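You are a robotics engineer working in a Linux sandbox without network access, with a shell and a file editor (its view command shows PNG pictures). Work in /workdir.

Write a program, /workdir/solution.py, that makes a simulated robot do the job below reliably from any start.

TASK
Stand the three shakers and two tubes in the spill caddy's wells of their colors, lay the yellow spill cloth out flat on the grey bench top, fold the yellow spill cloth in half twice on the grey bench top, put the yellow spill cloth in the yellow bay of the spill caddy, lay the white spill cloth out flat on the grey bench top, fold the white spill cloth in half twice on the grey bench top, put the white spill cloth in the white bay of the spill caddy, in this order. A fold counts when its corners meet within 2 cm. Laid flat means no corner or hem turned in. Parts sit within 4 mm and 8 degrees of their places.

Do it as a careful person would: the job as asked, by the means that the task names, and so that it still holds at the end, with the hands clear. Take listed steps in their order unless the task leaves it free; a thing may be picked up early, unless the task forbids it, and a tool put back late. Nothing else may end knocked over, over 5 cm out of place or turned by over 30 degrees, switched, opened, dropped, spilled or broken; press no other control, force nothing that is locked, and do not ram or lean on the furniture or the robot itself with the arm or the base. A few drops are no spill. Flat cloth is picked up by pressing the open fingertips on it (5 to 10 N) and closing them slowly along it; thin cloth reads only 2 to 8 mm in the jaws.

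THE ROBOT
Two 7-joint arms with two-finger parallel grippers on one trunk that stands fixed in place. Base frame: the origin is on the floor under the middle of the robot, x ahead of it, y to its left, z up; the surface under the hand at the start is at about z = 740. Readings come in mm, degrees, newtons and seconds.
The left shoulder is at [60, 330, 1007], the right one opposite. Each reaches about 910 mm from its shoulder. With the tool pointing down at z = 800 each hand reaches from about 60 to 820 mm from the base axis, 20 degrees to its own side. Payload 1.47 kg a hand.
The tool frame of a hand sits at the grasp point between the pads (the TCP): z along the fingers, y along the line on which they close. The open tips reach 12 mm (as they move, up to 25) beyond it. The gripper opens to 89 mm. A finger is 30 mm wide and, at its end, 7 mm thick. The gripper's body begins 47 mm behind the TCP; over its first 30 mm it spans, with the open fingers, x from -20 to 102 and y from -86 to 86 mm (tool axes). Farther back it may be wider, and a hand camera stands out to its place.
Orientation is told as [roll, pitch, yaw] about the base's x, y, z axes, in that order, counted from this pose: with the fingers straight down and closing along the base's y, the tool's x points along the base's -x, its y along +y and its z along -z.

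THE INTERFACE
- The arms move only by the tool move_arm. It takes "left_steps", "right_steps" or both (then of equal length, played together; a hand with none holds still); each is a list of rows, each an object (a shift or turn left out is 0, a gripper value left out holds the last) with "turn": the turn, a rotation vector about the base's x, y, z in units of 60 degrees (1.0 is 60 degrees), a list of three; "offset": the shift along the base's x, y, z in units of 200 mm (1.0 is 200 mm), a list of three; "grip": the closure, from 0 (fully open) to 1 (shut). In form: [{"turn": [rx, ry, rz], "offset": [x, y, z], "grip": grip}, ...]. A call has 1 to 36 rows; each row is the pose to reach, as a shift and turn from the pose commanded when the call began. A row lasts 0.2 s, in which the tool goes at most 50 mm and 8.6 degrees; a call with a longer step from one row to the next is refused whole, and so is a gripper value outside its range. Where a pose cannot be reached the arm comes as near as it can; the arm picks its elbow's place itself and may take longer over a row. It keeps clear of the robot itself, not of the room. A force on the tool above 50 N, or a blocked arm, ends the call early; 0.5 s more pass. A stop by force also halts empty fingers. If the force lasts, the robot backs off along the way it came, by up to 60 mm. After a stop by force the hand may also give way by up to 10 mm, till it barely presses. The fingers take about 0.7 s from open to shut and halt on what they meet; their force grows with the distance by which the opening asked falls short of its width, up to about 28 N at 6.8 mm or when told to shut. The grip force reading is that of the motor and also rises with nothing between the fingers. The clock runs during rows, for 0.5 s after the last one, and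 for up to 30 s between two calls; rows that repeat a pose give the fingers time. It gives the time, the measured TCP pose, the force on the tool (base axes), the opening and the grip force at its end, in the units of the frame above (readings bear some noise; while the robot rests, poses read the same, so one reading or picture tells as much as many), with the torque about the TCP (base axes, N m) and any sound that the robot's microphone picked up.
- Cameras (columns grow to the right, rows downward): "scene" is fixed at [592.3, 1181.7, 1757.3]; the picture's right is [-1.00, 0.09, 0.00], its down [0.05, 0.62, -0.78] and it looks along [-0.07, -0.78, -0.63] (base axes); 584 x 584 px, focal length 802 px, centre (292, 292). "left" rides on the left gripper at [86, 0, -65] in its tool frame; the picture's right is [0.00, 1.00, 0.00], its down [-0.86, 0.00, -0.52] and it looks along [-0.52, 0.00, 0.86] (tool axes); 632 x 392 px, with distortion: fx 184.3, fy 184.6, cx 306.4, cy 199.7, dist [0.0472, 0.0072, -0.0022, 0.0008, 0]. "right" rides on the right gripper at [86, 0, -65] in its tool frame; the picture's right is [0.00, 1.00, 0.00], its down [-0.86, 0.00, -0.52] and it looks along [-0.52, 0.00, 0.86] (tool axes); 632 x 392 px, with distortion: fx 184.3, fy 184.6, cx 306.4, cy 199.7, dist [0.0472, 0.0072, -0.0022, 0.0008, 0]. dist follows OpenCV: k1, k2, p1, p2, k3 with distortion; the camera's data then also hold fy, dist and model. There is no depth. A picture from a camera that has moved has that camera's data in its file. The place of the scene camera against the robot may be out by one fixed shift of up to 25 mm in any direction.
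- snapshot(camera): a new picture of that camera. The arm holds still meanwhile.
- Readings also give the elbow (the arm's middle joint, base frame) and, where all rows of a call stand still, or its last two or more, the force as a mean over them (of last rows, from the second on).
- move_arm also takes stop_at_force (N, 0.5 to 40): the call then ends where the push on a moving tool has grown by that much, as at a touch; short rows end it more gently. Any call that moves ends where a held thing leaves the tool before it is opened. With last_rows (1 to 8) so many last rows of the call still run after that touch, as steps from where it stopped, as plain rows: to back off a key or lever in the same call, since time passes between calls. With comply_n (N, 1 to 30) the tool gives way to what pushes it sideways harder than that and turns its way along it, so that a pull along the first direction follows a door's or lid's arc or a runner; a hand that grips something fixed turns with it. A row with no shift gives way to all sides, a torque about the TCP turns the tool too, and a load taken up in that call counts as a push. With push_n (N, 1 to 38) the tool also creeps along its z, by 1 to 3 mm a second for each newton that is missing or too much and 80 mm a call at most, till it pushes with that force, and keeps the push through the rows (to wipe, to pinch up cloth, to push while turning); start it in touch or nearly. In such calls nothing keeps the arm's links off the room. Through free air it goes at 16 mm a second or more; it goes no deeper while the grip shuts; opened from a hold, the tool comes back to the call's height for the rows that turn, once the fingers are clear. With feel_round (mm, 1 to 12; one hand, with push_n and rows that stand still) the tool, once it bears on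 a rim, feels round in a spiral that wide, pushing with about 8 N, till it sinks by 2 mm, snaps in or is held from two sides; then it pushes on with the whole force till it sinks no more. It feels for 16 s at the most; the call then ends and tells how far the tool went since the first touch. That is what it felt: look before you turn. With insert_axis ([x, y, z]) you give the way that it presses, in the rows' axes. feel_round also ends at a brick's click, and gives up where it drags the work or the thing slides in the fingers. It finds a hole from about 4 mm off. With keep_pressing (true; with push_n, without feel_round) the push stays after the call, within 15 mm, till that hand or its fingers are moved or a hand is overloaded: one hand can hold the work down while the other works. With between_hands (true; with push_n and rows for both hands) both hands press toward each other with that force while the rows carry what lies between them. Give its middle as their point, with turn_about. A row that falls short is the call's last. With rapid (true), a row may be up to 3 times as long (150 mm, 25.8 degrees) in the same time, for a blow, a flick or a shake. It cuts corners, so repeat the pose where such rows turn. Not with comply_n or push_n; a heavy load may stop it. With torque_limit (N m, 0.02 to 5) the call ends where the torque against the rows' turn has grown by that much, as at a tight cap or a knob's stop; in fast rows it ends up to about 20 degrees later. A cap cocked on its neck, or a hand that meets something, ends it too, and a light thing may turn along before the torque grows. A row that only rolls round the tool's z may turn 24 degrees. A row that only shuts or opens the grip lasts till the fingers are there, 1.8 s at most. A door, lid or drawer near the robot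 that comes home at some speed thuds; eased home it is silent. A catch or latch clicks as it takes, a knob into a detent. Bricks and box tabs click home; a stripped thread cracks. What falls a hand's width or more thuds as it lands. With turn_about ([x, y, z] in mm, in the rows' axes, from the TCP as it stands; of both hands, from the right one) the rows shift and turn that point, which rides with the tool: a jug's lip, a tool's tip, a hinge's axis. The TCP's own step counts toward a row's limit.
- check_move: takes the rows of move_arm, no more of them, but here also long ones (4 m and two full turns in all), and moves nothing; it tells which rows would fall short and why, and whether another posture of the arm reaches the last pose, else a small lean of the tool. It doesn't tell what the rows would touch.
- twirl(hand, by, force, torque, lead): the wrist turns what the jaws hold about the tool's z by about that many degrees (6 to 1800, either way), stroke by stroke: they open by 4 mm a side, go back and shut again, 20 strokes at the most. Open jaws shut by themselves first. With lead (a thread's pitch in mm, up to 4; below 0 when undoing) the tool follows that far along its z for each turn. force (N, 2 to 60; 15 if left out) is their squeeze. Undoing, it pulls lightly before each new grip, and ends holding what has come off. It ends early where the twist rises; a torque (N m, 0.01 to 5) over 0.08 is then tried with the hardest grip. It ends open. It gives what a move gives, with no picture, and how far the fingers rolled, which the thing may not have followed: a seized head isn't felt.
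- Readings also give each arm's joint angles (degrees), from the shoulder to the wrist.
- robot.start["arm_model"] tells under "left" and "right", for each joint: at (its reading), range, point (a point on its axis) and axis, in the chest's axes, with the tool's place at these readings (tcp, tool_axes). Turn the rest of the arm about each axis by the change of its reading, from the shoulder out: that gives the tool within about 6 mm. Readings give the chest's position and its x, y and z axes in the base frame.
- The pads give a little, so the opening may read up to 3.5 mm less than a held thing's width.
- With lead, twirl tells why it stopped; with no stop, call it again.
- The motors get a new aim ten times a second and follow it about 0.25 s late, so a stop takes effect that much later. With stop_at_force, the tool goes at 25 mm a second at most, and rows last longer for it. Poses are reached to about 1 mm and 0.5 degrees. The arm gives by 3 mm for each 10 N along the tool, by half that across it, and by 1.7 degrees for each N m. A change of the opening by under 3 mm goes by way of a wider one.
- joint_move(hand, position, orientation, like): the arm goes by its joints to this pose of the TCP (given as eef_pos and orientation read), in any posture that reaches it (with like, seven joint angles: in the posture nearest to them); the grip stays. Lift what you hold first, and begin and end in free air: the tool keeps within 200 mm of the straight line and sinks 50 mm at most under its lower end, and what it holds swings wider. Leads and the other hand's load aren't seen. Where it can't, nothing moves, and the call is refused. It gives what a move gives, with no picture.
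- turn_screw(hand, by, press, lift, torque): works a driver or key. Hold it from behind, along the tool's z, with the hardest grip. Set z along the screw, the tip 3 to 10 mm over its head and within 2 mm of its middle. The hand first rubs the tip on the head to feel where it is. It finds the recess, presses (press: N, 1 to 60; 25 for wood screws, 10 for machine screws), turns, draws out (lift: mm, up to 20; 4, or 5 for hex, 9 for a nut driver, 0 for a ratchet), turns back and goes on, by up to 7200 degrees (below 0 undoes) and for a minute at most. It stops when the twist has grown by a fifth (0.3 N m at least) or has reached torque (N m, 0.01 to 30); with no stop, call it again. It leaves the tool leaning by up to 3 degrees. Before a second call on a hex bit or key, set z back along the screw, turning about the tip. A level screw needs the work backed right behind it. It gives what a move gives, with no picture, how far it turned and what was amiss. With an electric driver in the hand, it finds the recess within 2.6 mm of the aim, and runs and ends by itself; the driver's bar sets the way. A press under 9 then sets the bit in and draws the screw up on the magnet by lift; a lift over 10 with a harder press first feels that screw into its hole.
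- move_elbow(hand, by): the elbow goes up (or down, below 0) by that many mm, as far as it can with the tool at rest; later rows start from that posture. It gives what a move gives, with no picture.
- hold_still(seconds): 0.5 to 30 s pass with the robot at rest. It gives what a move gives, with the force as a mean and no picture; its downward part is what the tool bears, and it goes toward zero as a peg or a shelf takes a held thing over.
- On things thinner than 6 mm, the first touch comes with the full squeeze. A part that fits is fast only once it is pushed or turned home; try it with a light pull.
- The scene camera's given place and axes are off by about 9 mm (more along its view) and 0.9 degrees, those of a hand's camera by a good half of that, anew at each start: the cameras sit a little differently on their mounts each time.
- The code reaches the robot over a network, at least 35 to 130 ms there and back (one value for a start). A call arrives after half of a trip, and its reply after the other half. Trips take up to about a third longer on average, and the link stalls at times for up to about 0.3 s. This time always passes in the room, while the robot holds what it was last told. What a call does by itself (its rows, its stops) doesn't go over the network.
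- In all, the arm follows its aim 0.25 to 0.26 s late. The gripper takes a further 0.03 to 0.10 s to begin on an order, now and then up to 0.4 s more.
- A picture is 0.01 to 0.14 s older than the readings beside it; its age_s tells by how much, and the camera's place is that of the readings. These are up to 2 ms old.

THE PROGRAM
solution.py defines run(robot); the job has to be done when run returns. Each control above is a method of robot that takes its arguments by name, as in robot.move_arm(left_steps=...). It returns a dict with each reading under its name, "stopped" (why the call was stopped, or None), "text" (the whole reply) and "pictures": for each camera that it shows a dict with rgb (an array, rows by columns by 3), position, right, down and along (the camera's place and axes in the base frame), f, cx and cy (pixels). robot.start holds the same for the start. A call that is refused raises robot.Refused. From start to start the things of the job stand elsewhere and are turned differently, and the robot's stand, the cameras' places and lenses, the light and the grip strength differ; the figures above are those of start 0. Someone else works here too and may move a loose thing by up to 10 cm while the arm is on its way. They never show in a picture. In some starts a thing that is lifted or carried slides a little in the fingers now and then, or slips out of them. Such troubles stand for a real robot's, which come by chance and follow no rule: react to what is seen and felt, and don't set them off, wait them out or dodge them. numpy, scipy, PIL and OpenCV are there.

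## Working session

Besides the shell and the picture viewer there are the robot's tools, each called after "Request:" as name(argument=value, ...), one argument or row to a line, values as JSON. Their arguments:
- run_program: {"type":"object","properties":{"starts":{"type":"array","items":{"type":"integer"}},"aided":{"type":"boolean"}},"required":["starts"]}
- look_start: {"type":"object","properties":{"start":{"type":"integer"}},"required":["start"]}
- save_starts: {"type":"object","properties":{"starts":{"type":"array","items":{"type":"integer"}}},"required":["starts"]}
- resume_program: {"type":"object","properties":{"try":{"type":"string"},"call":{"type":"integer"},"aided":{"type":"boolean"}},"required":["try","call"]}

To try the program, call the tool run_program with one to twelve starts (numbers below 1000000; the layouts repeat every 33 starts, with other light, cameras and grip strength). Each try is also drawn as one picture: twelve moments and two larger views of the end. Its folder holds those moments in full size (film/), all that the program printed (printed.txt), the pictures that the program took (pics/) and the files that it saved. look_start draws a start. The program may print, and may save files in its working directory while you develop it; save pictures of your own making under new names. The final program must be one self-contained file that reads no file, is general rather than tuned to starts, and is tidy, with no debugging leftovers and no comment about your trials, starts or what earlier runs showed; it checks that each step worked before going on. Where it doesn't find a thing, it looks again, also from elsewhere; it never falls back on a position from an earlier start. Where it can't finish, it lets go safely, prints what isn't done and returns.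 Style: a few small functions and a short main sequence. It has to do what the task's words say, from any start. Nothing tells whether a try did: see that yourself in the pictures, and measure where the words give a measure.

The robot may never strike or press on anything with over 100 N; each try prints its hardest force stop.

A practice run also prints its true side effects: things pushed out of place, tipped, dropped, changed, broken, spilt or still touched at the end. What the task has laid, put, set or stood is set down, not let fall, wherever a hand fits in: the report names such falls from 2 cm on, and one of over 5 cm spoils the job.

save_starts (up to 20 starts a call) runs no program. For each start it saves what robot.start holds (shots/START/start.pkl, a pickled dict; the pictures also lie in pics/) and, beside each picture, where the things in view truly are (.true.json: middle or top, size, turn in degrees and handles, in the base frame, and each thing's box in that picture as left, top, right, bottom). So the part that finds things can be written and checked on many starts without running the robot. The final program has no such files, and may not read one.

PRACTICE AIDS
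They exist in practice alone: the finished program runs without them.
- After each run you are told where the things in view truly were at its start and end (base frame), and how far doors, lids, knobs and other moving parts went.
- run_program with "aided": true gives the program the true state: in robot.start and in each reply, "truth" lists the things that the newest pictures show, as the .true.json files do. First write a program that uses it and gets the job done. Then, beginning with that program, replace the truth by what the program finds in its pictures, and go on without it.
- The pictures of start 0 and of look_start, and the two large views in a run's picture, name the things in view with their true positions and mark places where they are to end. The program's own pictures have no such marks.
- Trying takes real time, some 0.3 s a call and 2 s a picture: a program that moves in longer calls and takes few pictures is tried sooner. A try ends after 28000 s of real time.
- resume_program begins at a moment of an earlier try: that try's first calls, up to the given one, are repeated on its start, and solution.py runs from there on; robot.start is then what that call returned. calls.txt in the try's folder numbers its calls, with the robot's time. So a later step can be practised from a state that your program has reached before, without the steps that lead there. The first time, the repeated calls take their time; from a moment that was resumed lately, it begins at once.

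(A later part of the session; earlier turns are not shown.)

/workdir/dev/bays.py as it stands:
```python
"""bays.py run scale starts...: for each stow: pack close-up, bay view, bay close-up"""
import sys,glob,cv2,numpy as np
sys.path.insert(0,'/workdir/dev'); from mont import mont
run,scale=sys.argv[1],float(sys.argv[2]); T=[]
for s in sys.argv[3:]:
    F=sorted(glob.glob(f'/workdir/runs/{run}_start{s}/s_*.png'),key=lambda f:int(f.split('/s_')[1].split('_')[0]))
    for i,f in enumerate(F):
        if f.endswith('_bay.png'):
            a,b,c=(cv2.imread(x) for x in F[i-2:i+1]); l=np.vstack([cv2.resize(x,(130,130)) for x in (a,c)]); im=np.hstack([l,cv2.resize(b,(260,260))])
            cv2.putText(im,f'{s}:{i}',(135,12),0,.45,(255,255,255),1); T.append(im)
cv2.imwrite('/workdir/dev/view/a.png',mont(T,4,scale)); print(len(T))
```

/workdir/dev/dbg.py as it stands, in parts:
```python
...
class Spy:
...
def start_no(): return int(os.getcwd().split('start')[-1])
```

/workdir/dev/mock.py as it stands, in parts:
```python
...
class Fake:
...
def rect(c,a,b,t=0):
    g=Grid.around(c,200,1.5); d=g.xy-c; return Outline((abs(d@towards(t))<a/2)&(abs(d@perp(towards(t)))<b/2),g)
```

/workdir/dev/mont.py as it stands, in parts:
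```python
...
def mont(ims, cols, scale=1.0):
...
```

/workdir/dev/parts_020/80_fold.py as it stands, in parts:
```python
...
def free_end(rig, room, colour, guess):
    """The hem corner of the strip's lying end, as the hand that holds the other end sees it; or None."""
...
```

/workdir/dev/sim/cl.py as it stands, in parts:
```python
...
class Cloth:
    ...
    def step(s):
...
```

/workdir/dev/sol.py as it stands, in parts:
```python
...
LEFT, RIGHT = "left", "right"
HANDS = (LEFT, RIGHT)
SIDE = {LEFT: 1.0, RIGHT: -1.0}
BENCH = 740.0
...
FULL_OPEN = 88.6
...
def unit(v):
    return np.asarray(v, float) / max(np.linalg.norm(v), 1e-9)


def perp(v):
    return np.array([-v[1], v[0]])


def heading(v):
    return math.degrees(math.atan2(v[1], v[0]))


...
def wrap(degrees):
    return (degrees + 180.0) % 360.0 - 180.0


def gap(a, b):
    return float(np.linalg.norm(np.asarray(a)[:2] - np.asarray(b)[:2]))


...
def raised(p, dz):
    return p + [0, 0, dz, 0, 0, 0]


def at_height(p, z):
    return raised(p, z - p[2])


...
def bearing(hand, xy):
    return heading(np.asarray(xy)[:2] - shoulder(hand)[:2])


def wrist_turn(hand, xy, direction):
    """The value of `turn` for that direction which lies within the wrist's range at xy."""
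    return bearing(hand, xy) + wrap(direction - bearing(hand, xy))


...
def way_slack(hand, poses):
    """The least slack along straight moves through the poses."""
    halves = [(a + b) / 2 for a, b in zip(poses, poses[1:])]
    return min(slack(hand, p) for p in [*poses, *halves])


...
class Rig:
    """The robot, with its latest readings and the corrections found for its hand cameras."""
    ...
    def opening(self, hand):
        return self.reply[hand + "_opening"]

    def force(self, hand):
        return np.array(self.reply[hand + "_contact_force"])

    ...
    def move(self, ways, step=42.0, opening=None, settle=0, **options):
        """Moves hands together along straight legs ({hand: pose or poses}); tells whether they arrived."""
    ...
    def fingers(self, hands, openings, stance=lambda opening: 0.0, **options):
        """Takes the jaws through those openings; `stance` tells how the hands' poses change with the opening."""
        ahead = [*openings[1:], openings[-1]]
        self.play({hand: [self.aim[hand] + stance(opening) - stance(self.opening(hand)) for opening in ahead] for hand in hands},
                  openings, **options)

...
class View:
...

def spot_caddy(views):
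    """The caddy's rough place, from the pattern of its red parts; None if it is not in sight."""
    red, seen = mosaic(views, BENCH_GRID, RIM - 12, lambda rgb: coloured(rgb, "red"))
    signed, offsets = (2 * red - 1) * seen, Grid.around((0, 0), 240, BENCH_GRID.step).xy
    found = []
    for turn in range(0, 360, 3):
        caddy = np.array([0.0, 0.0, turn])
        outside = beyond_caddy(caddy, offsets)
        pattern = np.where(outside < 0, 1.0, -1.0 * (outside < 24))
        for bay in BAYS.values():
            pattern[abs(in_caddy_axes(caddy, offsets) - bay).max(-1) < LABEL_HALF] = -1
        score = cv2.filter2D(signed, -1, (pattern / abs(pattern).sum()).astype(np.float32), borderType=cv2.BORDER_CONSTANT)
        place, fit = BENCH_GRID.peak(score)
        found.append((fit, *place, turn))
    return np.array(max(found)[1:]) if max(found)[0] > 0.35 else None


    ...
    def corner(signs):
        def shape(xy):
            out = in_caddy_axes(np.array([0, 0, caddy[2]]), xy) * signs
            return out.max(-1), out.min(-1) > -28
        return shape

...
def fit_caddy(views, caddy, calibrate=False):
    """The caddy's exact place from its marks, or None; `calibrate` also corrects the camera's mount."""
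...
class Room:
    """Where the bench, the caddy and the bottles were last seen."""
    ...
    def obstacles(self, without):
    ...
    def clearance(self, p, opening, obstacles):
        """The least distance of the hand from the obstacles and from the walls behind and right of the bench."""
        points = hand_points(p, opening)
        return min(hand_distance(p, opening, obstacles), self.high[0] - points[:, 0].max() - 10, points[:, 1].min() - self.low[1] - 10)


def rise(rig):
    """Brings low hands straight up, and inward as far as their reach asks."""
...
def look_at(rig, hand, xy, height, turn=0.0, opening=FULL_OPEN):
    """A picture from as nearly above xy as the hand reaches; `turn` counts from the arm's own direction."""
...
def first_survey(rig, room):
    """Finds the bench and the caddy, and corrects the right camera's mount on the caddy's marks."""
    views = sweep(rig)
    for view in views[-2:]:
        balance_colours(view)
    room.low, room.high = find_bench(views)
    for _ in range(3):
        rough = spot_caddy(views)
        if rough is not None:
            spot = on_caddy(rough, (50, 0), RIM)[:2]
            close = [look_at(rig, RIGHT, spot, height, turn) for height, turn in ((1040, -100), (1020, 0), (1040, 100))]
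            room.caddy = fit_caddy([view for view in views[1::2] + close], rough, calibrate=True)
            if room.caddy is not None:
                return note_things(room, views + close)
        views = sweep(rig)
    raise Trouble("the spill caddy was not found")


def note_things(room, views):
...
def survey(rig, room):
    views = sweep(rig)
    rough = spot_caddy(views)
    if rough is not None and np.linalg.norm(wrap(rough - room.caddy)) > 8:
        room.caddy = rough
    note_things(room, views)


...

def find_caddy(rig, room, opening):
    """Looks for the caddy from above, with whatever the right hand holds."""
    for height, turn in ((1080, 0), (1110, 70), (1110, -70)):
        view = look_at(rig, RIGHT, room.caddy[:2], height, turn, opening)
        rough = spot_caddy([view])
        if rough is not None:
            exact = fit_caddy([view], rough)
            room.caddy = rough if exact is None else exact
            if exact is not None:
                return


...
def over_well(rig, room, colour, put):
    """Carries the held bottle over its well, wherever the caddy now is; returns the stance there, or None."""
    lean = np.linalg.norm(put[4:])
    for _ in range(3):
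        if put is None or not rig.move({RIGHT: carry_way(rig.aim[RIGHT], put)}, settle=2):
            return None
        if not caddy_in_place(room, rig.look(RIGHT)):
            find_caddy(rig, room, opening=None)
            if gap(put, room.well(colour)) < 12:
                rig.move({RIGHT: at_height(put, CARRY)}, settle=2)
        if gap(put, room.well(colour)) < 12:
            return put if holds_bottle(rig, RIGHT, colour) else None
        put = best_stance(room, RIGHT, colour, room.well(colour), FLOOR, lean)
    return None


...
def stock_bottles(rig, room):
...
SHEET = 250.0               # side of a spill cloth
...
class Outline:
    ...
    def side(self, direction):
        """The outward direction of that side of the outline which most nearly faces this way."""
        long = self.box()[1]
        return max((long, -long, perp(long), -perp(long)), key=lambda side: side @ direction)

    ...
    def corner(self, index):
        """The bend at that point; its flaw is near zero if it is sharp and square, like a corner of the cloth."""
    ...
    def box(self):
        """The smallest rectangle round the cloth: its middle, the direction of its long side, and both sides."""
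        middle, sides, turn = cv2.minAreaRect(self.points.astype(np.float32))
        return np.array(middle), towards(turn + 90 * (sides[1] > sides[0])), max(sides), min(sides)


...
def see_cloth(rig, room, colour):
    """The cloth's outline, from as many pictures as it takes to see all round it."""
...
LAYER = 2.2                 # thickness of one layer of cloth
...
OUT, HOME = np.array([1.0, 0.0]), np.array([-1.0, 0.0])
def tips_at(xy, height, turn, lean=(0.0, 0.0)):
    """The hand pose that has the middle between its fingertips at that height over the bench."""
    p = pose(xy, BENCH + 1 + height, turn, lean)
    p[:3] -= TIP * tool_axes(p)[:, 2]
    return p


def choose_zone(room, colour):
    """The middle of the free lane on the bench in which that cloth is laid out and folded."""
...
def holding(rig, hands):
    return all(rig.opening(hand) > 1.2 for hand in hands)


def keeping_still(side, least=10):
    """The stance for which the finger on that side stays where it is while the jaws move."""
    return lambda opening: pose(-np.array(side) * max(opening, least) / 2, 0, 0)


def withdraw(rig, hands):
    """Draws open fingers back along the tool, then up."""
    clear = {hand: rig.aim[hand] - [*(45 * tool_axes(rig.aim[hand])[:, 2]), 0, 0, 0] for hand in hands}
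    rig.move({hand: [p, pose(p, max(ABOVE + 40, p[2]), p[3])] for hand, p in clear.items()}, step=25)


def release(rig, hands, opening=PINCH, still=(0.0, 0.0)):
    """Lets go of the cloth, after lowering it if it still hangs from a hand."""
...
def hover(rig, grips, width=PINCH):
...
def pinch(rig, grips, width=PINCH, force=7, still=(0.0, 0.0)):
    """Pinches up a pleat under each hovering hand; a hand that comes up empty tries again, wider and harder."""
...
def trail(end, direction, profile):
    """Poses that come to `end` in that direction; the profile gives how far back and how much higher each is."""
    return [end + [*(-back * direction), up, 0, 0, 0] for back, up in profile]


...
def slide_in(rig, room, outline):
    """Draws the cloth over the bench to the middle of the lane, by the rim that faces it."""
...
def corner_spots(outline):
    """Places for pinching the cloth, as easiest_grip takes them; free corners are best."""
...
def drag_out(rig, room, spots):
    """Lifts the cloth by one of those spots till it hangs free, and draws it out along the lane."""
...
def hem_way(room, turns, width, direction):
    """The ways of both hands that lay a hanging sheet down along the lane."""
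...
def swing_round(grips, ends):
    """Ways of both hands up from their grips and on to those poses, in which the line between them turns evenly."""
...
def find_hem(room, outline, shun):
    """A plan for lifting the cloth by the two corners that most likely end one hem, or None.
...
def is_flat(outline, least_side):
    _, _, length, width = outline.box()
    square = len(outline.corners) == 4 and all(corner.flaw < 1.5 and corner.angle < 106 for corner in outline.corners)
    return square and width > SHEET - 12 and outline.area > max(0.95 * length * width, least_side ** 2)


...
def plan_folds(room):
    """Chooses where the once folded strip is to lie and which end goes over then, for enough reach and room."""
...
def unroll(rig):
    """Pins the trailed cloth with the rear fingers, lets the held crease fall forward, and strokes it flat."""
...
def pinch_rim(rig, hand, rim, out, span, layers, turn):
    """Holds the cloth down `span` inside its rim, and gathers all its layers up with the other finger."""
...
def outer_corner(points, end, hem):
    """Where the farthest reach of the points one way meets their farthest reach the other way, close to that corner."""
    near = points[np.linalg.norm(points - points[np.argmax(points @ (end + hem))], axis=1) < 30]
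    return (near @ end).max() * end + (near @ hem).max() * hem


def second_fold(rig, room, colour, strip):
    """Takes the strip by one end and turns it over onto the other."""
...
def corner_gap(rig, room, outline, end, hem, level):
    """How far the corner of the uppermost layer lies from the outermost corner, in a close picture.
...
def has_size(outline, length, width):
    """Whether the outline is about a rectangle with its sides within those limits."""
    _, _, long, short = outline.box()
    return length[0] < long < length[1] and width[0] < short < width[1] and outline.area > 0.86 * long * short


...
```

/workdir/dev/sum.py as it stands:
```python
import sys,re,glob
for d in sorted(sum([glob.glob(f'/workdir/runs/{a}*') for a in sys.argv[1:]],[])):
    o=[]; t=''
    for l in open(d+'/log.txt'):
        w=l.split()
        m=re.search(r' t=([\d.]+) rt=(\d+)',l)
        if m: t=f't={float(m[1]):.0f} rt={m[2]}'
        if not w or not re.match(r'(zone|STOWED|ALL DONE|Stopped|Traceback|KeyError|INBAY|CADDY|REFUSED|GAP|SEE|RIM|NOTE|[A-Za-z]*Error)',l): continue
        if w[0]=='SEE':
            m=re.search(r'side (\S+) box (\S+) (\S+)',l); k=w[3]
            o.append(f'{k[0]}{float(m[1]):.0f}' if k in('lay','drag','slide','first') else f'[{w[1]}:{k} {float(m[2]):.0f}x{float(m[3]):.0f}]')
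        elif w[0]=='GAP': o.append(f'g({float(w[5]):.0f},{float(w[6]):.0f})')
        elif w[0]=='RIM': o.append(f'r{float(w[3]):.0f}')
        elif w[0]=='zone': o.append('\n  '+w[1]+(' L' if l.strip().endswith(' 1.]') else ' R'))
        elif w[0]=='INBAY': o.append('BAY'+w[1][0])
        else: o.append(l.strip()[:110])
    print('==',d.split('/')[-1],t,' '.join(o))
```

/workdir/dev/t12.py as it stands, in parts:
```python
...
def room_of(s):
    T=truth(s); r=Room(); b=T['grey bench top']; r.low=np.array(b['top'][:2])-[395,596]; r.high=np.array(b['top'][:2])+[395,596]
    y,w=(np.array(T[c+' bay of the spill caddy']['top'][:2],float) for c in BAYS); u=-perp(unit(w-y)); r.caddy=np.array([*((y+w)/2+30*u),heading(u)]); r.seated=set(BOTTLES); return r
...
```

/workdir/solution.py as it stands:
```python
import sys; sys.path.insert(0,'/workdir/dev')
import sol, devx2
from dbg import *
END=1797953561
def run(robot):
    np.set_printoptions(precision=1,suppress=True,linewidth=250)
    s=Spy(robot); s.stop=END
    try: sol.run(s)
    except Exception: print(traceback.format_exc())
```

```bash
cd /workdir; cat dev/lab020.py | cut -c1-260; python3 - <<'EOF'
import glob,re
for d in sorted(glob.glob('runs/020_*')):
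    o=[]
    for l in open(d+'/log.txt'):
        if l.startswith('PACK'):
            m=re.match(r'PACK (\d+) (\w+) (.*) size (\S+) (\S+) lag (\S+) (\S+)',l)
            if m: o.append(f"{m[3]}:{float(m[4]):.0f}x{float(m[5]):.0f}({float(m[6]):.0f},{float(m[7]):.0f})")
        if l.startswith('RIM'): o.append('r'+l.split()[3])
    print(d[-3:],' '.join(o)[:900])
EOF
```

```text
import sys; sys.path.insert(0,'/workdir/dev')
from sol import *
from dbg import *
from devx import *
END=1797945073
def turned(v,a): return towards(heading(v)+a)
def carry(n,k):
    side=('crease','end','crease')[n%3]; P['lean3']=(0,15)[n//3%2]; span=58
    out,across={'crease':(-k.hem,k.end),'end':(k.end,k.hem)}[side]
    return out,across,span,f"{side}{span} l{P['lean3']}"
def cycle(rig,room,colour,n,ci):
    o=flatten(rig,room,colour); print('FLAT')
    first_fold(rig,room,colour,o); P['tag']='fold1'; o=see_cloth(rig,room,colour); m,_,L,W=o.box()
    if not (240<L<266 and W<140): print('BADFOLD1'); return False
    e,h=side_towards(o,RIGHTWARD),side_towards(o,HOME); side(rig,room,outer_corner(o.points,e,h),e,h,f'{L:.0f}x{W:.0f}','strip')
    v=dict(span=(45,54)[n%2],lean=(0,25)[n//2%2],iron=(0,5,9)[(n//4+ci)%3]); tag='Z '+' '.join(f'{a[0]}{b}' for a,b in v.items()); print('TRY',tag)
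    second_fold(rig,room,colour,o,**v); k=record(rig,room,colour,RIGHTWARD,HOME,tag)
    if max(k.size)>170: print('SPREAD'); return False
    out,across,span,tag=carry(n+ci,k); mid=k.outline.box()[0]; reach=np.ptp(k.outline.points@out)/2; rim=rim_point(k.outline,mid+10*across,out); turn=easy_turn(rig,RIGHT,rim,heading(out))
    if lift_pack(rig,rim,out,reach,span,turn): lay_pack(rig,pack_way(mid+10*across,out,reach,span,turn,0),out,span)
    k=record(rig,room,colour,k.end,k.hem,tag)
    out,across,span,tag=carry(n+ci+4,k); a=stow(rig,room,colour,k,out,across,span); bay_view(rig,room,colour,turned(k.end,a),turned(k.hem,a),tag); return True
def run(robot):
    np.set_printoptions(precision=1,suppress=True,linewidth=250)
    if time.time()>END: return
    s=Spy(robot); s.stop=END; rig=Rig(s); room=Room(); n=start_no()
    try:
        first_survey(rig,room)
        print('bench',room.low,room.high,'caddy',room.caddy,'mount',rig.mount[RIGHT])
        stock_bottles(rig,room); print('BOTTLES DONE')
        for ci,colour in enumerate(BAYS):
            choose_zone(room,colour); print('zone',room.zone); P['tag']='first'
            while not cycle(rig,room,colour,n,ci): rise(rig)
        print('DONE')
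    except Exception: print(traceback.format_exc())
148 r10.5 Z s45 l0 i5:149x130(27,-2) r14.9 end58 l15:136x130(8,6) r15.1 r7.6 Z s45 l0 i9:150x130(24,5) r13.8 crease58 l15:156x132(21,2) r18.1
149 r14.2 Z s54 l0 i5:151x134(48,13) r20.3 crease58 l15:156x141(64,64) r16.8 r8.4 Z s54 l0 i9:144x129(46,13) r19.7 crease58 l0:147x129(46,9) r14.4
150 r7.8 Z s45 l25 i5:140x152(-10,42) r16.2 crease58 l0:169x132(45,-3)
151 r12.0 Z s54 l25 i5:141x137(45,16) r15.0 end58 l0:142x133(41,10) r15.2 r14.7 Z s54 l25 i9:132x132(12,10) r15.7 crease58 l0:136x131(10,9) r15.2
152 r8.8 Z s45 l0 i9:134x135(15,10) r12.7 crease58 l0:137x148(10,21) r12.4 r12.7 Z s45 l0 i0:138x149(21,37) r11.1 crease58 l15:138x129(19,13) r17.6
153 r10.9 Z s54 l0 i9:202x137(1,7) r15.1 Z s54 l0 i9:132x133(25,15) r14.4 crease58 l15:137x131(23,15) r13.3 r11.0 Z s54 l0 i0:150x130(64,64) r14.3 end58 l15:149x129(45,2) r13.5
154 r6.3 Z s45 l25 i9:142x150(15,16) r12.3 end58 l15:134x146(12,28) r11.1 r6.5 Z s45 l25 i0:143x145(16,3) r11.7 crease58 l15:142x144(12,19) r16.6
155 r9.6 Z s54 l25 i9:147x130(31,4) r17.2 crease58 l15:143x130(22,8) r17.1 r13.7 Z s54 l25 i0:151x133(56,13) r15.6 crease58 l0:157x132(56,8) r12.4
156 r8.2 Z s45 l0 i0:139x132(29,10) r20.0 crease58 l0:141x131(28,4) r13.5 r8.1 Z s45 l0 i5:140x137(22,6) r13.1 end58 l0:142x133(23,5) r12.7
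157 r7.4 Z s54 l0 i0:153x129(31,-3) r12.8 end58 l0:153x133(25,-2) r18.2 r12.5 Z s54 l0 i5:140x129(33,8) r16.6 crease58 l0:139x128(19,5) r17.6
158 r10.8 Z s45 l25 i0:148x134(64,64) r16.6 crease58 l0:160x132(64,64) r18.0 r12.8 Z s45 l25 i5:169x140(56,3) r19.6 crease58 l15:173x135(56,21) r10.8
159 r9.6 Z s54 l25 i0:142x131(31,8) r18.4 crease58 l15:140x133(28,10) r13.9 r7.8 Z s54 l25 i5:143x128(27,5) r13.6 end58 l15:139x130(15,7) r14.8
```

```bash
cd /workdir; python3 - <<'EOF'
import glob,re,numpy as np
rows=[]
for d in sorted(glob.glob('runs/022_*')):
    prev=None; op=None; dirn=None
    for l in open(d+'/log.txt'):
        if l.startswith('PINCH'): op=eval(l[l.index('['):])
        if l.startswith('taut'): w=l.split(); tw=(float(w[1]),float(w[2])); dirn=l.split('] [')[2].split(']')[0]
        if l.startswith('SEE'):
            m=re.search(r'side (\S+) box (\S+) (\S+)',l); cur=(float(m[1]),float(m[2]),float(m[3])); k=l.split()[3]
            if k=='lay' and op and len(op)==2: rows.append((d[-3:],int(l.split()[1]),prev,op,cur,dirn,tw))
            prev=cur; op=None
import collections
def cls(o): return 1 if o<5.5 else 2 if o<10 else 3
for lo,hi in ((0,160),(160,185),(185,225),(225,260)):
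    C=collections.defaultdict(list)
    for r in rows:
        if lo<=r[2][0]<hi: C[tuple(sorted(map(cls,r[3])))].append(r[4][0])
    print(lo,hi,{k:(len(v),round(np.mean(v)),round(np.mean(np.array(v)>190),2),round(np.mean(np.array(v)>228),2)) for k,v in sorted(C.items())})
print(np.histogram([o for r in rows for o in r[3]],np.arange(0,22,1))[0])
for r in rows:
    if r[0] in('204','203') and r[2][0]<200: print(r[0],r[1],r[2],r[3],r[4][0],r[5],np.round(r[6]))
EOF
```

```text
0 160 {(1, 2): (6, 168, np.float64(0.0), np.float64(0.0)), (1, 3): (1, 174, np.float64(0.0), np.float64(0.0)), (2, 2): (11, 175, np.float64(0.18), np.float64(0.09)), (2, 3): (13, 164, np.float64(0.08), np.float64(0.0)), (3, 3): (2, 140, np.float64(0.0), np.float64(0.0))}
160 185 {(1, 1): (1, 167, np.float64(0.0), np.float64(0.0)), (1, 2): (30, 207, np.float64(0.67), np.float64(0.4)), (1, 3): (7, 170, np.float64(0.14), np.float64(0.0)), (2, 2): (57, 186, np.float64(0.32), np.float64(0.11)), (2, 3): (32, 174, np.float64(0.16), np.float64(0.0)), (3, 3): (3, 178, np.float64(0.33), np.float64(0.0))}
185 225 {(1, 1): (4, 237, np.float64(1.0), np.float64(1.0)), (1, 2): (25, 231, np.float64(0.96), np.float64(0.76)), (1, 3): (3, 221, np.float64(0.67), np.float64(0.67)), (2, 2): (19, 231, np.float64(0.95), np.float64(0.68)), (2, 3): (4, 223, np.float64(1.0), np.float64(0.25))}
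225 260 {(1, 1): (17, 239, np.float64(1.0), np.float64(0.94)), (1, 2): (35, 239, np.float64(1.0), np.float64(0.94)), (1, 3): (2, 240, np.float64(1.0), np.float64(1.0)), (2, 2): (13, 242, np.float64(1.0), np.float64(1.0)), (2, 3): (5, 236, np.float64(1.0), np.float64(1.0))}
[  2   1   3  23  74  85 135 101  53  26  26  21  10   7   5   2   4   0
   2   0   0]
203 7 (165.3, 241.3, 153.5) [6.7, 16.3] 160.9 1. 0. [149. 162.]
203 8 (160.9, 229.3, 172.8) [5.6, 5.1] 240.4 -1.  0. [176. 182.]
203 12 (173.9, 250.7, 128.4) [10.4, 8.2] 170.0 -1.  0. [207. 198.]
203 13 (170.0, 250.7, 133.2) [2.8, 10.1] 172.5 1. 0. [194. 194.]
203 14 (172.5, 270.1, 136.2) [6.4, 7.7] 173.7 -1.  0. [177. 170.]
203 15 (173.7, 261.2, 129.9) [6.0, 11.2] 182.6 1. 0. [214. 204.]
203 16 (182.6, 266.7, 170.5) [4.4, 6.8] 177.3 -1.  0. [192. 185.]
203 17 (177.3, 262.8, 164.9) [10.1, 8.2] 187.5 1. 0. [202. 201.]
203 18 (187.5, 273.8, 165.8) [3.9, 5.6] 182.4 -1.  0. [197. 191.]
203 19 (182.4, 262.9, 180.2) [11.4, 11.4] 192.6 1. 0. [208. 202.]
203 20 (192.6, 284.4, 179.7) [6.7, 5.9] 241.0 -1.  0. [200. 192.]
204 6 (177.3, 263.0, 150.8) [6.9, 6.5] 243.1 -1.  0. [196. 188.]
204 12 (168.1, 254.5, 158.1) [8.2, 7.8] 201.3 -1.  0. [164. 173.]
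204 17 (176.9, 253.5, 127.5) [8.3, 8.1] 173.8 -1.  0. [207. 201.]
204 18 (173.8, 251.1, 133.5) [9.7, 6.9] 169.0 1. 0. [207. 198.]
204 19 (169.0, 247.6, 119.8) [7.6, 8.7] 172.7 -1.  0. [194. 185.]
204 20 (172.7, 255.0, 126.7) [5.6, 7.6] 165.3 1. 0. [218. 210.]
204 21 (165.3, 255.9, 116.4) [6.0, 9.7] 176.1 -1.  0. [211. 199.]
204 22 (176.1, 248.5, 178.7) [2.9, 14.0] 178.4 -1.  0. [194. 199.]
204 23 (178.4, 232.1, 196.9) [13.1, 5.6] 207.4 1. 0. [160. 168.]
204 27 (174.9, 255.1, 126.2) [6.2, 6.0] 169.1 -1.  0. [211. 218.]
204 28 (169.1, 258.6, 154.9) [6.3, 4.7] 167.6 1. 0. [167. 185.]
204 29 (167.6, 237.0, 142.8) [9.7, 8.8] 166.8 1. 0. [194. 186.]
204 30 (166.8, 229.4, 147.0) [6.2, 3.7] 170.8 -1.  0. [175. 218.]
204 31 (170.8, 266.3, 172.8) [7.5, 13.7] 170.9 -1.  0. [224. 218.]
204 32 (170.9, 267.3, 175.8) [7.2, 8.7] 167.1 1. 0. [150. 144.]
204 33 (167.1, 283.2, 153.8) [7.8, 8.1] 170.7 -1.  0. [215. 218.]
204 34 (170.7, 306.2, 177.1) [6.7, 11.4] 168.4 1. 0. [161. 152.]
204 35 (168.4, 293.7, 175.4) [7.6, 8.5] 172.0 1. 0. [154. 146.]
204 36 (172.0, 293.6, 181.0) [7.1, 3.3] 176.2 1. 0. [189. 209.]
204 37 (176.2, 302.6, 174.7) [6.8, 5.7] 173.5 1. 0. [159. 152.]
204 38 (173.5, 297.1, 162.8) [7.8, 6.9] 221.7 1. 0. [182. 187.]
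204 48 (174.4, 263.4, 133.7) [5.8, 5.7] 174.5 1. 0. [218. 219.]
204 49 (174.5, 261.7, 153.5) [7.1, 6.6] 166.7 1. 0. [224. 218.]
204 50 (166.7, 267.9, 174.2) [10.0, 6.9] 175.8 -1.  0. [145. 139.]
204 51 (175.8, 310.4, 176.6) [6.1, 11.3] 189.3 1. 0. [150. 163.]
204 52 (189.3, 241.9, 240.2) [6.8, 6.3] 242.3 -1.  0. [195. 189.]
204 56 (178.1, 273.0, 128.8) [6.0, 4.1] 242.0 -1.  0. [184. 176.]
204 59 (176.4, 257.6, 127.5) [10.3, 7.5] 174.4 -1.  0. [211. 215.]
204 60 (174.4, 259.6, 127.7) [9.7, 12.3] 167.5 1. 0. [220. 210.]
204 61 (167.5, 255.4, 123.9) [10.2, 7.5] 170.7 -1.  0. [184. 183.]
204 62 (170.7, 252.7, 130.6) [10.1, 7.6] 169.3 -1.  0. [201. 194.]
204 63 (169.3, 244.8, 132.9) [10.8, 7.0] 168.5 1. 0. [202. 198.]
204 64 (168.5, 246.7, 134.4) [11.2, 7.0] 167.4 -1.  0. [174. 169.]
204 65 (167.4, 247.9, 127.3) [13.1, 6.6] 174.7 1. 0. [206. 199.]
204 66 (174.7, 245.1, 143.4) [8.8, 7.5] 166.0 -1.  0. [194. 186.]
204 67 (166.0, 241.5, 135.0) [7.9, 6.4] 173.3 1. 0. [186. 185.]
204 68 (173.3, 224.9, 180.7) [4.7, 7.4] 191.4 -1.  0. [146. 146.]
204 69 (191.4, 262.6, 184.7) [6.9, 7.0] 242.1 1. 0. [205. 200.]
```

```bash
cd /workdir; python3 - <<'EOF'
import glob,re,numpy as np,cv2,sys
sys.path.insert(0,'dev'); from mont import mont
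ims=[]; out=[]
for d in sorted(glob.glob('runs/022_*')):
    P=[]; prev=None; last=''
    for l in open(d+'/log.txt'):
        if l.startswith('PINCH'): P.append(l.strip()[6:])
        if l.startswith('SEE'):
            m=re.search(r'side (\S+) box (\S+) (\S+)',l); k=l.split()[3]; n=int(l.split()[1])
            if k=='fold1' and last!='fold1': out.append((float(m[2]),d[-3:],n,P,prev))
            P=[]; last=k; prev=l.split('box')[1].strip()
out.sort()
for o in out[:4]+out[-12:]: print(o)
for s,n in (('202',5),('202',6),('202',10),('202',11),('202',23),('202',24),('204',53),('204',54),('203',9),('203',10),('204',14),('204',15),('204',24),('204',25)):
    ims.append(cv2.imread(glob.glob(f'runs/022_start{s}/o_{n:02d}*')[0])[20:,20:-20])
for s,n in (('198',6),('198',7),('198',8),('207',21),('207',23),('207',25),('207',26)): ims.append(cv2.imread(glob.glob(f'runs/022_start{s}/o_{n:02d}*')[0])[20:,20:-20])
cv2.imwrite('dev/view/a.png',mont(ims,7,.85))
EOF
```

```text
(250.9, '221', 2, ['50.0 7 [6.8, 6.8]'], '247.4 240.6 [(98, 0.8), (94, 0.7), (89, 0.2), (92, 0.7)]')
(251.1, '203', 10, ['50.0 7 [5.3, 5.1]'], '249.9 247.6 [(94, 0.4), (95, 0.6), (90, 0.2), (83, 1.1)]')
(251.9, '203', 21, ['50.0 7 [5.9, 5.3]'], '249.2 242.8 [(93, 0.3), (93, 0.5), (85, 0.2), (80, 1.5)]')
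(252.0, '204', 15, ['50.0 7 [6.8, 5.8]'], '246.3 246.1 [(85, 1.0), (93, 0.3), (90, 0.5), (97, 0.5)]')
(259.9, '207', 11, ['50.0 7 [5.5, 6.3]'], '248.1 246.6 [(84, 1.2), (93, 0.3), (86, 0.5), (98, 0.6)]')
(260.3, '215', 51, ['50.0 7 [6.5, 6.6]'], '249.7 246.2 [(101, 0.8), (90, 0.3), (91, 0.2), (92, 0.5)]')
(261.0, '215', 74, ['50.0 7 [6.1, 6.0]'], '247.5 242.0 [(95, 0.4), (90, 0.1), (95, 0.5), (80, 1.3)]')
(261.4, '202', 63, ['50.0 7 [5.8, 7.2]'], '250.7 245.5 [(90, 0.7), (90, 0.7), (93, 0.3), (103, 0.9)]')
(262.0, '202', 27, ['50.0 7 [5.1, 6.0]'], '250.6 247.9 [(88, 0.5), (90, 0.4), (93, 0.3), (101, 0.8)]')
(265.5, '202', 60, ['50.0 7 [7.1, 6.6]'], '251.9 240.2 [(88, 0.7), (87, 0.2), (98, 0.6), (96, 0.5)]')
(266.6, '222', 11, ['50.0 7 [7.1, 6.1]'], '249.3 244.7 [(93, 0.3), (91, 0.2), (96, 1.2), (90, 0.3)]')
(269.6, '226', 3, ['50.0 7 [7.2, 7.2]'], '248.4 240.3 [(93, 0.4), (101, 0.8), (82, 1.0), (92, 0.3)]')
(269.9, '202', 24, ['50.0 7 [7.4, 6.4]'], '249.4 239.2 [(94, 0.4), (97, 0.6), (100, 0.8), (87, 0.5)]')
(271.4, '221', 9, ['50.0 7 [4.9, 7.1]'], '249.2 242.7 [(93, 0.3), (101, 0.8), (87, 0.2), (90, 0.5)]')
(273.0, '202', 11, ['50.0 7 [7.7, 5.9]'], '248.5 242.1 [(93, 0.3), (101, 0.8), (99, 0.7), (91, 0.5)]')
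(273.3, '204', 54, ['50.0 7 [7.1, 6.0]'], '248.3 241.9 [(94, 0.4), (94, 0.4), (103, 0.9), (98, 0.6)]')
```

View /workdir/dev/view/a.png

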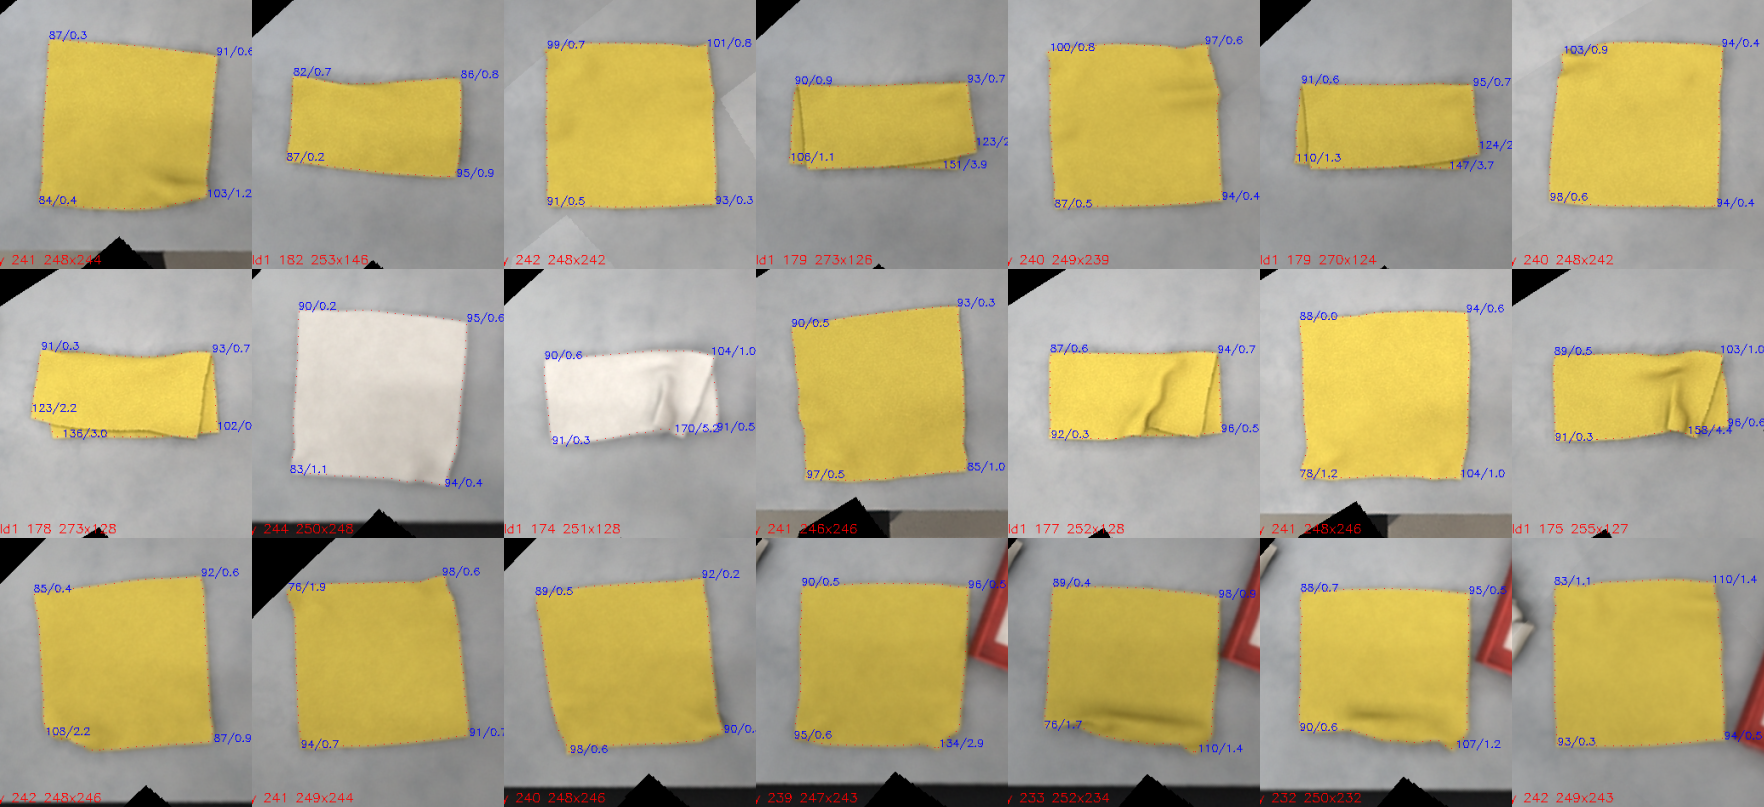

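```bash
cd /workdir
python3 - <<'EOF'
p='dev/parts/30_find.py'; s=open(p).read()
s=s.replace('''def spot_caddy(views):
    """The caddy's rough place, from the pattern of its red parts; None if it is not in sight."""''','''def spot_caddy(views, known=None):
    """The caddy's rough place, from the pattern of its red parts; None if it is not in sight.

    Bottles hide what tells its two long sides apart, so a `known` caddy is sought only at turns near its last one.
    """''')
s=s.replace("for turn in range(0, 360, 3):","for turn in np.arange(0, 360, 3) if known is None else known[2] + np.arange(-60, 61, 3):")
open(p,'w').write(s)
p='dev/parts/40_room.py'; s=open(p).read()
s=s.replace('''    rough = spot_caddy(views)
    if rough is not None and np.linalg.norm(wrap(rough - room.caddy)) > 8:
        room.caddy = rough
    note_things(room, views)''','''    rough = spot_caddy(views, room.caddy)
    if rough is not None and np.linalg.norm(rough - room.caddy) > 12:
        print("NOTE caddy seen at", rough, room.caddy)  #DEV
        find_caddy(rig, room, rough[:2], FULL_OPEN)
    note_things(room, views)''')
s=s.replace('''def find_caddy(rig, room, opening):
    """Looks for the caddy from above, with whatever the right hand holds."""''','''def find_caddy(rig, room, spot, opening=None):
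    """Looks for the caddy from above that spot, with whatever the right hand holds."""''')
s=s.replace('''look_at(rig, RIGHT, room.caddy[:2], height, turn, opening)
        rough = spot_caddy([view])
        if rough is not None:
            exact = fit_caddy([view], rough)
            room.caddy = rough if exact is None else exact
''','''look_at(rig, RIGHT, spot, height, turn, opening)
        rough = spot_caddy([view], room.caddy)
        if rough is not None:
            exact = fit_caddy([view], rough)
            room.caddy = rough if exact is None else exact
            spot = room.caddy[:2]
''')
open(p,'w').write(s)
for p in ('dev/parts/50_bottles.py','dev/parts/80_fold.py'):
    s=open(p).read(); s=s.replace('find_caddy(rig, room, opening=None)','find_caddy(rig, room, room.caddy[:2])'); open(p,'w').write(s)
EOF
sh dev/build.sh
cat > dev/lab023.py <<'EOF'
import sys; sys.path.insert(0,'/workdir/dev')
import sol, devx2
from sol import *
from dbg import *
END=1
V={'deep':29}
def end_grip(outline, corner, side, chord, turning):
    rim = side if side @ chord > 0.6 and corner.flaw < 1.5 else chord
    inward = turning * perp(rim); d0=V['deep']
    for along, deep in sorted(itertools.product(range(20, 84, 5), range(d0, d0+31, 5)), key=lambda step: step[0] + 1.5 * step[1]):
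        spot = corner.place + along * rim + deep * inward
        if all(outline.depth(spot + u * rim + v * inward) > 0 for u in (-8, 8) for v in (-25, 27)):
            return spot, heading(-rim)
    return None
sol.end_grip=end_grip
def pin_open(rig, forward, opening, force):
    thickness = max(10, *(rig.opening(hand) for hand in HANDS))
    rig.move({hand: raised(rig.aim[hand], -14) for hand in HANDS}, step=4, stop_at_force=3)
    rig.fingers(HANDS, [0, 0, 0], push_n=force)
    rig.fingers(HANDS, [0, *np.linspace(thickness, opening, 6)[1:], opening, opening], keeping_still(-forward, thickness), push_n=force)
    withdraw(rig, HANDS)
def lay_out(rig, room, grips, turns, direction, w, f, pin):
    hover(rig, grips, w)
    if not pinch(rig, grips, w, f): return
    start = hem_way(room, turns, gap(*grips.values()), direction)
    for hand, way in start.items(): way[0][5] = -SIDE[hand] * np.linalg.norm(grips[hand][4:])
    if rig.move(swing_round(grips, {hand: way[0] for hand, way in start.items()}), step=30, settle=3):
        rig.move({hand: way[0] for hand, way in hem_way(room, turns, SHEET - 20, direction).items()}, step=2.5, stop_at_force=1.5)
        width = gap(*rig.aim.values()) - 12
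        print("taut", gap(*grips.values()), width, rig.force(LEFT), rig.force(RIGHT), direction)
        if rig.move(hem_way(room, turns, width, direction), step=25) and pin and holding(rig,HANDS): return pin_open(rig,direction,w+6,pin)
    release(rig, HANDS, still=-direction)
H=[(50,6,29),(42,6,29),(50,3,29),(50,6,55),(42,4,55),(42,3.5,29)]
def flatten(rig, room, colour, shun, rng):
    near=0
    for _ in range(45):
        o = see_cloth(rig, room, colour)
        if is_flat(o, SHEET - 9.5 - 0.6*near) or (near>=2 and o.area>236**2 and len(o.corners)==4): print('FLAT',is_flat(o,SHEET-9.5)); return o
        near += o.area > 0.88 * SHEET ** 2
        half=150**2<o.area<195**2
        w,f,V['deep']=H[rng.integers(len(H))] if half else H[0]; pin=(0,3,5)[rng.integers(3)] if o.area>195**2 else 0
        plan = find_hem(room, o, shun)
        if plan is None and V['deep']>29: w,f,V['deep']=H[1]; plan=find_hem(room,o,shun)
        shun=np.zeros(2)
        if gap(o.centre, room.zone) > 160: P["tag"] = "slide"; slide_in(rig, room, o)
        elif plan is None: P["tag"] = "drag"; drag_out(rig, room, corner_spots(o))
        else:
            P["tag"] = "lay"; print('VAR lay',w,f,V['deep'],pin); lay_out(rig, room, *plan, w,f,pin); shun = 1.8 * plan[2]
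        room.cloths[colour] = room.zone + [30, 0]
def first_fold(rig, room, colour, outline, skew):
    corners = np.array([corner.place for corner in outline.corners])
    middles = (corners + np.roll(corners, 1, 0)) / 2
    line = max(middles - np.roll(middles, 2, 0), key=lambda v: v[1])
    reach = np.linalg.norm(line) / 2 - 34
    grips, ways = {}, {}
    print('CORNERS',corners.round(1).tolist())
    for hand in HANDS:
        spot = corners.mean(0) + SIDE[hand] * reach * unit(line) + 2.5 * perp(unit(line))
        grips[hand] = tips_at(spot, LAYER, wrist_turn(hand, spot, heading(SIDE[hand] * line) - skew * room.free_end[1]))
        end = tips_at(room.strip + [0, SIDE[hand] * reach], 13, 90 * SIDE[hand])
        ways[hand] = trail(end, OUT, ((230, 114), (215, 80), (102, 64), (30, 16), (0, 0)))
    hover(rig, grips)
    if pinch(rig, grips):
        room.cloths[colour] = room.strip
        lift = {hand: [raised(p, 125), raised(ways[hand][0], 12)] for hand, p in grips.items()}
        if rig.move(lift, step=20, settle=2) and rig.move(ways, step=20) and holding(rig, HANDS): unroll(rig)
        else: release(rig, HANDS, 36, HOME)
def plain_fold(rig, room, colour, strip, w, f):
    out, hem = strip.side(room.free_end), strip.side(HOME); span=w+14
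    near, far = (outer_corner(strip.points, way, hem) - 52 * hem for way in (out, -out))
    rim = strip.rim(near - 40 * out, out)
    lead = np.clip(1.3 * (strip.box()[2] - SHEET - 1), 3, 13)
    start, goal = rim - (span - 5) * out, far + (span + 5 - lead) * out
    turn = min((wrist_turn(LEFT, rim, heading(way)) for way in (hem, -hem)), key=lambda turn: abs(turn - bearing(LEFT, rim)))
    g={LEFT:tips_at(rim-(span-w/2)*out,2*LAYER,turn)}; hover(rig,g,w)
    if pinch(rig,g,w,f,-out):
        print('RIM 0 0',rig.opening(LEFT)); room.cloths[colour] = far + 35 * out - 10 * hem
        arc = ((0.03, 28, -8), (0.23, 56, 6), (0.5, 64, 19), (0.8, 53, 30), (1, 26, 38))
        rig.move({LEFT: [tips_at(start + along * (goal - start), up, turn, lean * out) for along, up, lean in arc]}, step=14, settle=2)
        release(rig, [LEFT], 42, 0.79 * out)
def handy(room,xy,out,poses):
    c=[(min(way_slack(h,poses(wrist_turn(h,xy,heading(out)+fl))),30)+5*(h==RIGHT)-100*(min(room.clearance(p,60,room.obstacles(None)) for p in poses(wrist_turn(h,xy,heading(out)+fl)))<5),h,wrist_turn(h,xy,heading(out)+fl)) for h in HANDS for fl in (90,-90)]
    return max(c)
def relay(rig,room,colour,pack,end,hem,op):
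    mid=pack.box()[0]
    out,aside,span={'crease':(-hem,10*end,58),'end':(end,0*end,55),'endh':(end,25*hem,55),'hem':(hem,20*end,55),'corner':(unit(end+hem),0*end,62)}[op]
    rim=pack.rim(outer_corner(pack.points,end,hem)-40*out if op=='corner' else mid+aside,out)
    depth=np.ptp(pack.points@out); hang=depth-span; run=depth/2-span+8; goal=room.zone+[70,0]+aside
    def ways(turn):
        lift=[tips_at(rim-out*(span+back),up,turn) for back,up in ((2,45),(37,hang+30))]
        lay=[tips_at(goal+a*out,up,turn,-t*out) for a,up,t in ((-depth/2,hang+26,0),(-depth/2,hang-2,0),(27-depth/2,hang-12,5),(run-22,38,15),(run,14,15))]
        return [tips_at(rim-out*(span-12),0,turn,-19*out),*lift,*lay]
    s,h,turn=handy(room,rim,out,ways)
    if s<2: print('NOTE unreachable',op); return False
    print('VAR op',op,h)
    if pinch_rim(rig,h,rim,out,span,4,turn):
        w=ways(turn); room.cloths[colour]=goal
        rig.move({h:w[1:3]},step=14,settle=3) and rig.move({h:[at_height(w[2],w[2][2]+15),at_height(w[3],w[2][2]+15)]},step=25,settle=2) and rig.move({h:w[3:]},step=14)
    release(rig,[h],span+5 if op!='corner' else 50,-out); return True
def pat(rig,room,colour,pack,end,hem):
    xy=pack.rim(pack.box()[0]+22*hem,-end)+13*end; s,h,turn=handy(room,xy,hem,lambda t:[tips_at(xy,10,t)]); print('VAR op pat',h)
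    p=tips_at(xy,3*LAYER,turn); hover(rig,{h:p},40); rig.move({h:raised(p,35)},step=25); rig.move({h:p},step=5,stop_at_force=6); rig.move({h:raised(p,40)},step=6); withdraw(rig,[h]); return True
def measure(rig,room,colour,tag):
    P['tag']=tag; o=see_cloth(rig,room,colour); end,hem=o.side(-room.free_end),o.side(HOME)
    return o,end,hem,corner_gap(rig,room,o,end,hem,BENCH+8) if has_size(o,(115,160),(110,155)) else 99
OPS=['crease','end','endh','hem','corner','pat']
def cycle(rig,room,colour,rng,shun):
    o=flatten(rig,room,colour,shun,rng); plain=rng.integers(2); skew=(10,14)[plain]; print('VAR skew',skew)
    first_fold(rig,room,colour,o,skew); P['tag']='fold1'; o=see_cloth(rig,room,colour)
    if not has_size(o,(244,270),(118,138)) or corner_gap(rig,room,o,o.side(room.free_end),o.side(HOME),BENCH+6)>18: return 4*OUT
    if plain: w,f=((44,5),(44,3.5))[rng.integers(2)]; print('VAR fold2 plain',w,f); plain_fold(rig,room,colour,o,w,f)
    else: print('VAR fold2 rim'); second_fold(rig,room,colour,o)
    o,end,hem,g=measure(rig,room,colour,'fold2')
    for op in rng.permutation(OPS)[:5]:
        if g>29: break
        if pat(rig,room,colour,o,end,hem) if op=='pat' else relay(rig,room,colour,o,end,hem,op): o,end,hem,g=measure(rig,room,colour,op)
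    P['tag']='first'; return np.zeros(2)
def run(robot):
    np.set_printoptions(precision=1,suppress=True,linewidth=250)
    if time.time()>END: return
    s=Spy(robot); s.stop=END; rig=Rig(s); room=Room(); n=start_no(); rng=np.random.default_rng(n)
    try:
        first_survey(rig,room)
        print('bench',room.low,room.high,'caddy',room.caddy,'mount',rig.mount[RIGHT])
        stock_bottles(rig,room); survey(rig,room); print('BOTTLES DONE',room.caddy)
        choose_zone(room,'yellow'); plan_folds(room); print('zone yellow',room.zone,room.strip,room.free_end); P['tag']='first'; shun=np.zeros(2)
        while True:
            try: shun=cycle(rig,room,'yellow',rng,shun)
            except (Trouble,ValueError,AttributeError,TypeError): print(traceback.format_exc()); rise(rig)
    except Exception: print(traceback.format_exc()[-200:])
EOF
cat > dev/t24.py <<'EOF'
import os; os.chdir('/tmp/dry')
import sys; sys.path.insert(0,'/workdir/dev')
from off import *
from t12 import room_of
import sol, io, contextlib, traceback, types
sys.modules['devx']=types.SimpleNamespace(save=lambda *a:None,u8=lambda a:np.clip(a,0,255).astype('u1')[...,::-1].copy(),text=lambda *a:None)
import lab023 as lab
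from mock import Fake, rect
np.set_printoptions(precision=0,suppress=True)
for s in map(int,sys.argv[1:]):
    f=Fake(); rig=Rig(f); r=room_of(s); choose_zone(r,'yellow'); plan_folds(r); rng=np.random.default_rng(s); buf=io.StringIO()
    for rep in range(4):
      st={'k':0}
      def see(rig,room,colour):
        k=st['k']; st['k']+=1
        look_at(rig,RIGHT,room.zone,1120)
        return [lambda:rect(room.zone+[30,0],125,250,8),lambda:rect(room.zone+[30,0],245,190,80),lambda:rect(room.zone+[30,0],249,249,4),lambda:rect(room.strip-[10,0],128,258,2),lambda:rect(room.strip-[10,0]-90*room.free_end,129,135,2),lambda:rect(room.zone+[70,0],129,135,2)][min(k,5)]()
      lab.see_cloth=see; lab.corner_gap=lambda *a:5
      try:
        with contextlib.redirect_stdout(buf): lab.cycle(rig,r,'yellow',rng,np.zeros(2))
      except Exception: print(traceback.format_exc())
    print(s,f.n,[l[4:] for l in buf.getvalue().split('\n') if l.startswith(('NOTE','VAR lay'))],len(f.low),sorted(f.low,key=lambda x:x[2])[:1])
EOF
cd dev; python3 t24.py 0 1 2 3 7 10 12 13 16 21 22 25 29 | cut -c1-330
```

```text
0 425 ['lay 42 3.5 29 0', 'lay 50 6 29 3', 'lay 42 4 55 0', 'lay 50 6 29 3', 'lay 50 3 29 0', 'lay 50 6 29 5', 'lay 50 6 55 0', 'lay 50 6 29 0'] 0 []
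1 419 ['lay 50 3 29 0', 'lay 50 6 29 3', 'lay 42 3.5 29 0', 'lay 50 6 29 3', 'lay 50 6 29 0', 'lay 50 6 29 0', 'lay 42 4 55 0', 'lay 50 6 29 0'] 0 []
2 420 ['lay 42 3.5 29 0', 'lay 50 6 29 0', 'lay 42 3.5 29 0', 'lay 50 6 29 0', 'lay 50 6 29 0', 'lay 50 6 29 5', 'lay 50 6 55 0', 'lay 50 6 29 5'] 0 []
3 429 ['lay 42 4 55 0', 'lay 50 6 29 0', 'lay 42 6 29 0', 'lay 50 6 29 3', 'lay 50 3 29 0', 'lay 50 6 29 5', 'lay 42 3.5 29 0', 'lay 50 6 29 5'] 0 []
7 419 ['lay 42 3.5 29 0', 'lay 50 6 29 3', 'lay 42 6 29 0', 'lay 50 6 29 5', 'lay 50 3 29 0', 'lay 50 6 29 0', 'lay 50 6 55 0', 'lay 50 6 29 5'] 0 []
10 423 ['lay 42 4 55 0', 'lay 50 6 29 5', 'lay 50 6 55 0', 'lay 50 6 29 0', 'lay 42 3.5 29 0', 'lay 50 6 29 0', 'lay 42 4 55 0', 'lay 50 6 29 0'] 0 []
12 412 ['lay 50 6 55 0', 'lay 50 6 29 0', 'lay 50 3 29 0', 'lay 50 6 29 3', 'lay 42 3.5 29 0', 'lay 50 6 29 0', 'lay 42 4 55 0', 'lay 50 6 29 0'] 0 []
13 432 ['lay 42 3.5 29 0', 'lay 50 6 29 5', 'lay 42 3.5 29 0', 'lay 50 6 29 3', 'lay 42 3.5 29 0', 'lay 50 6 29 0', 'lay 42 4 55 0', 'lay 50 6 29 5'] 0 []
16 426 ['lay 50 6 55 0', 'lay 50 6 29 3', 'lay 50 6 55 0', 'lay 50 6 29 3', 'lay 50 6 29 0', 'lay 50 6 29 5', 'lay 42 4 55 0', 'lay 50 6 29 0'] 0 []
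21 420 ['lay 42 6 29 0', 'lay 50 6 29 5', 'lay 50 6 55 0', 'lay 50 6 29 3', 'lay 42 3.5 29 0', 'lay 50 6 29 0', 'lay 50 3 29 0', 'lay 50 6 29 5'] 0 []
22 426 ['lay 42 4 55 0', 'lay 50 6 29 3', 'lay 50 3 29 0', 'lay 50 6 29 0', 'lay 50 6 55 0', 'lay 50 6 29 3', 'lay 42 6 29 0', 'lay 50 6 29 3'] 0 []
25 419 ['lay 50 6 55 0', 'lay 50 6 29 0', 'lay 50 6 55 0', 'lay 50 6 29 0', 'lay 50 6 29 0', 'lay 50 6 29 5', 'lay 50 6 29 0', 'lay 50 6 29 5'] 0 []
29 419 ['lay 42 3.5 29 0', 'lay 50 6 29 0', 'lay 50 6 29 0', 'lay 50 6 29 5', 'lay 50 6 29 0', 'lay 50 6 29 0', 'lay 50 6 29 0', 'lay 50 6 29 5'] 0 []
```

```bash
cd /workdir; cp solution.py dev/wrapper.py; cp dev/lab023.py solution.py; sed -i "s/^END=.*/END=$(( $(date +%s) + 3700 ))/" solution.py
```

```text
(no output)
```

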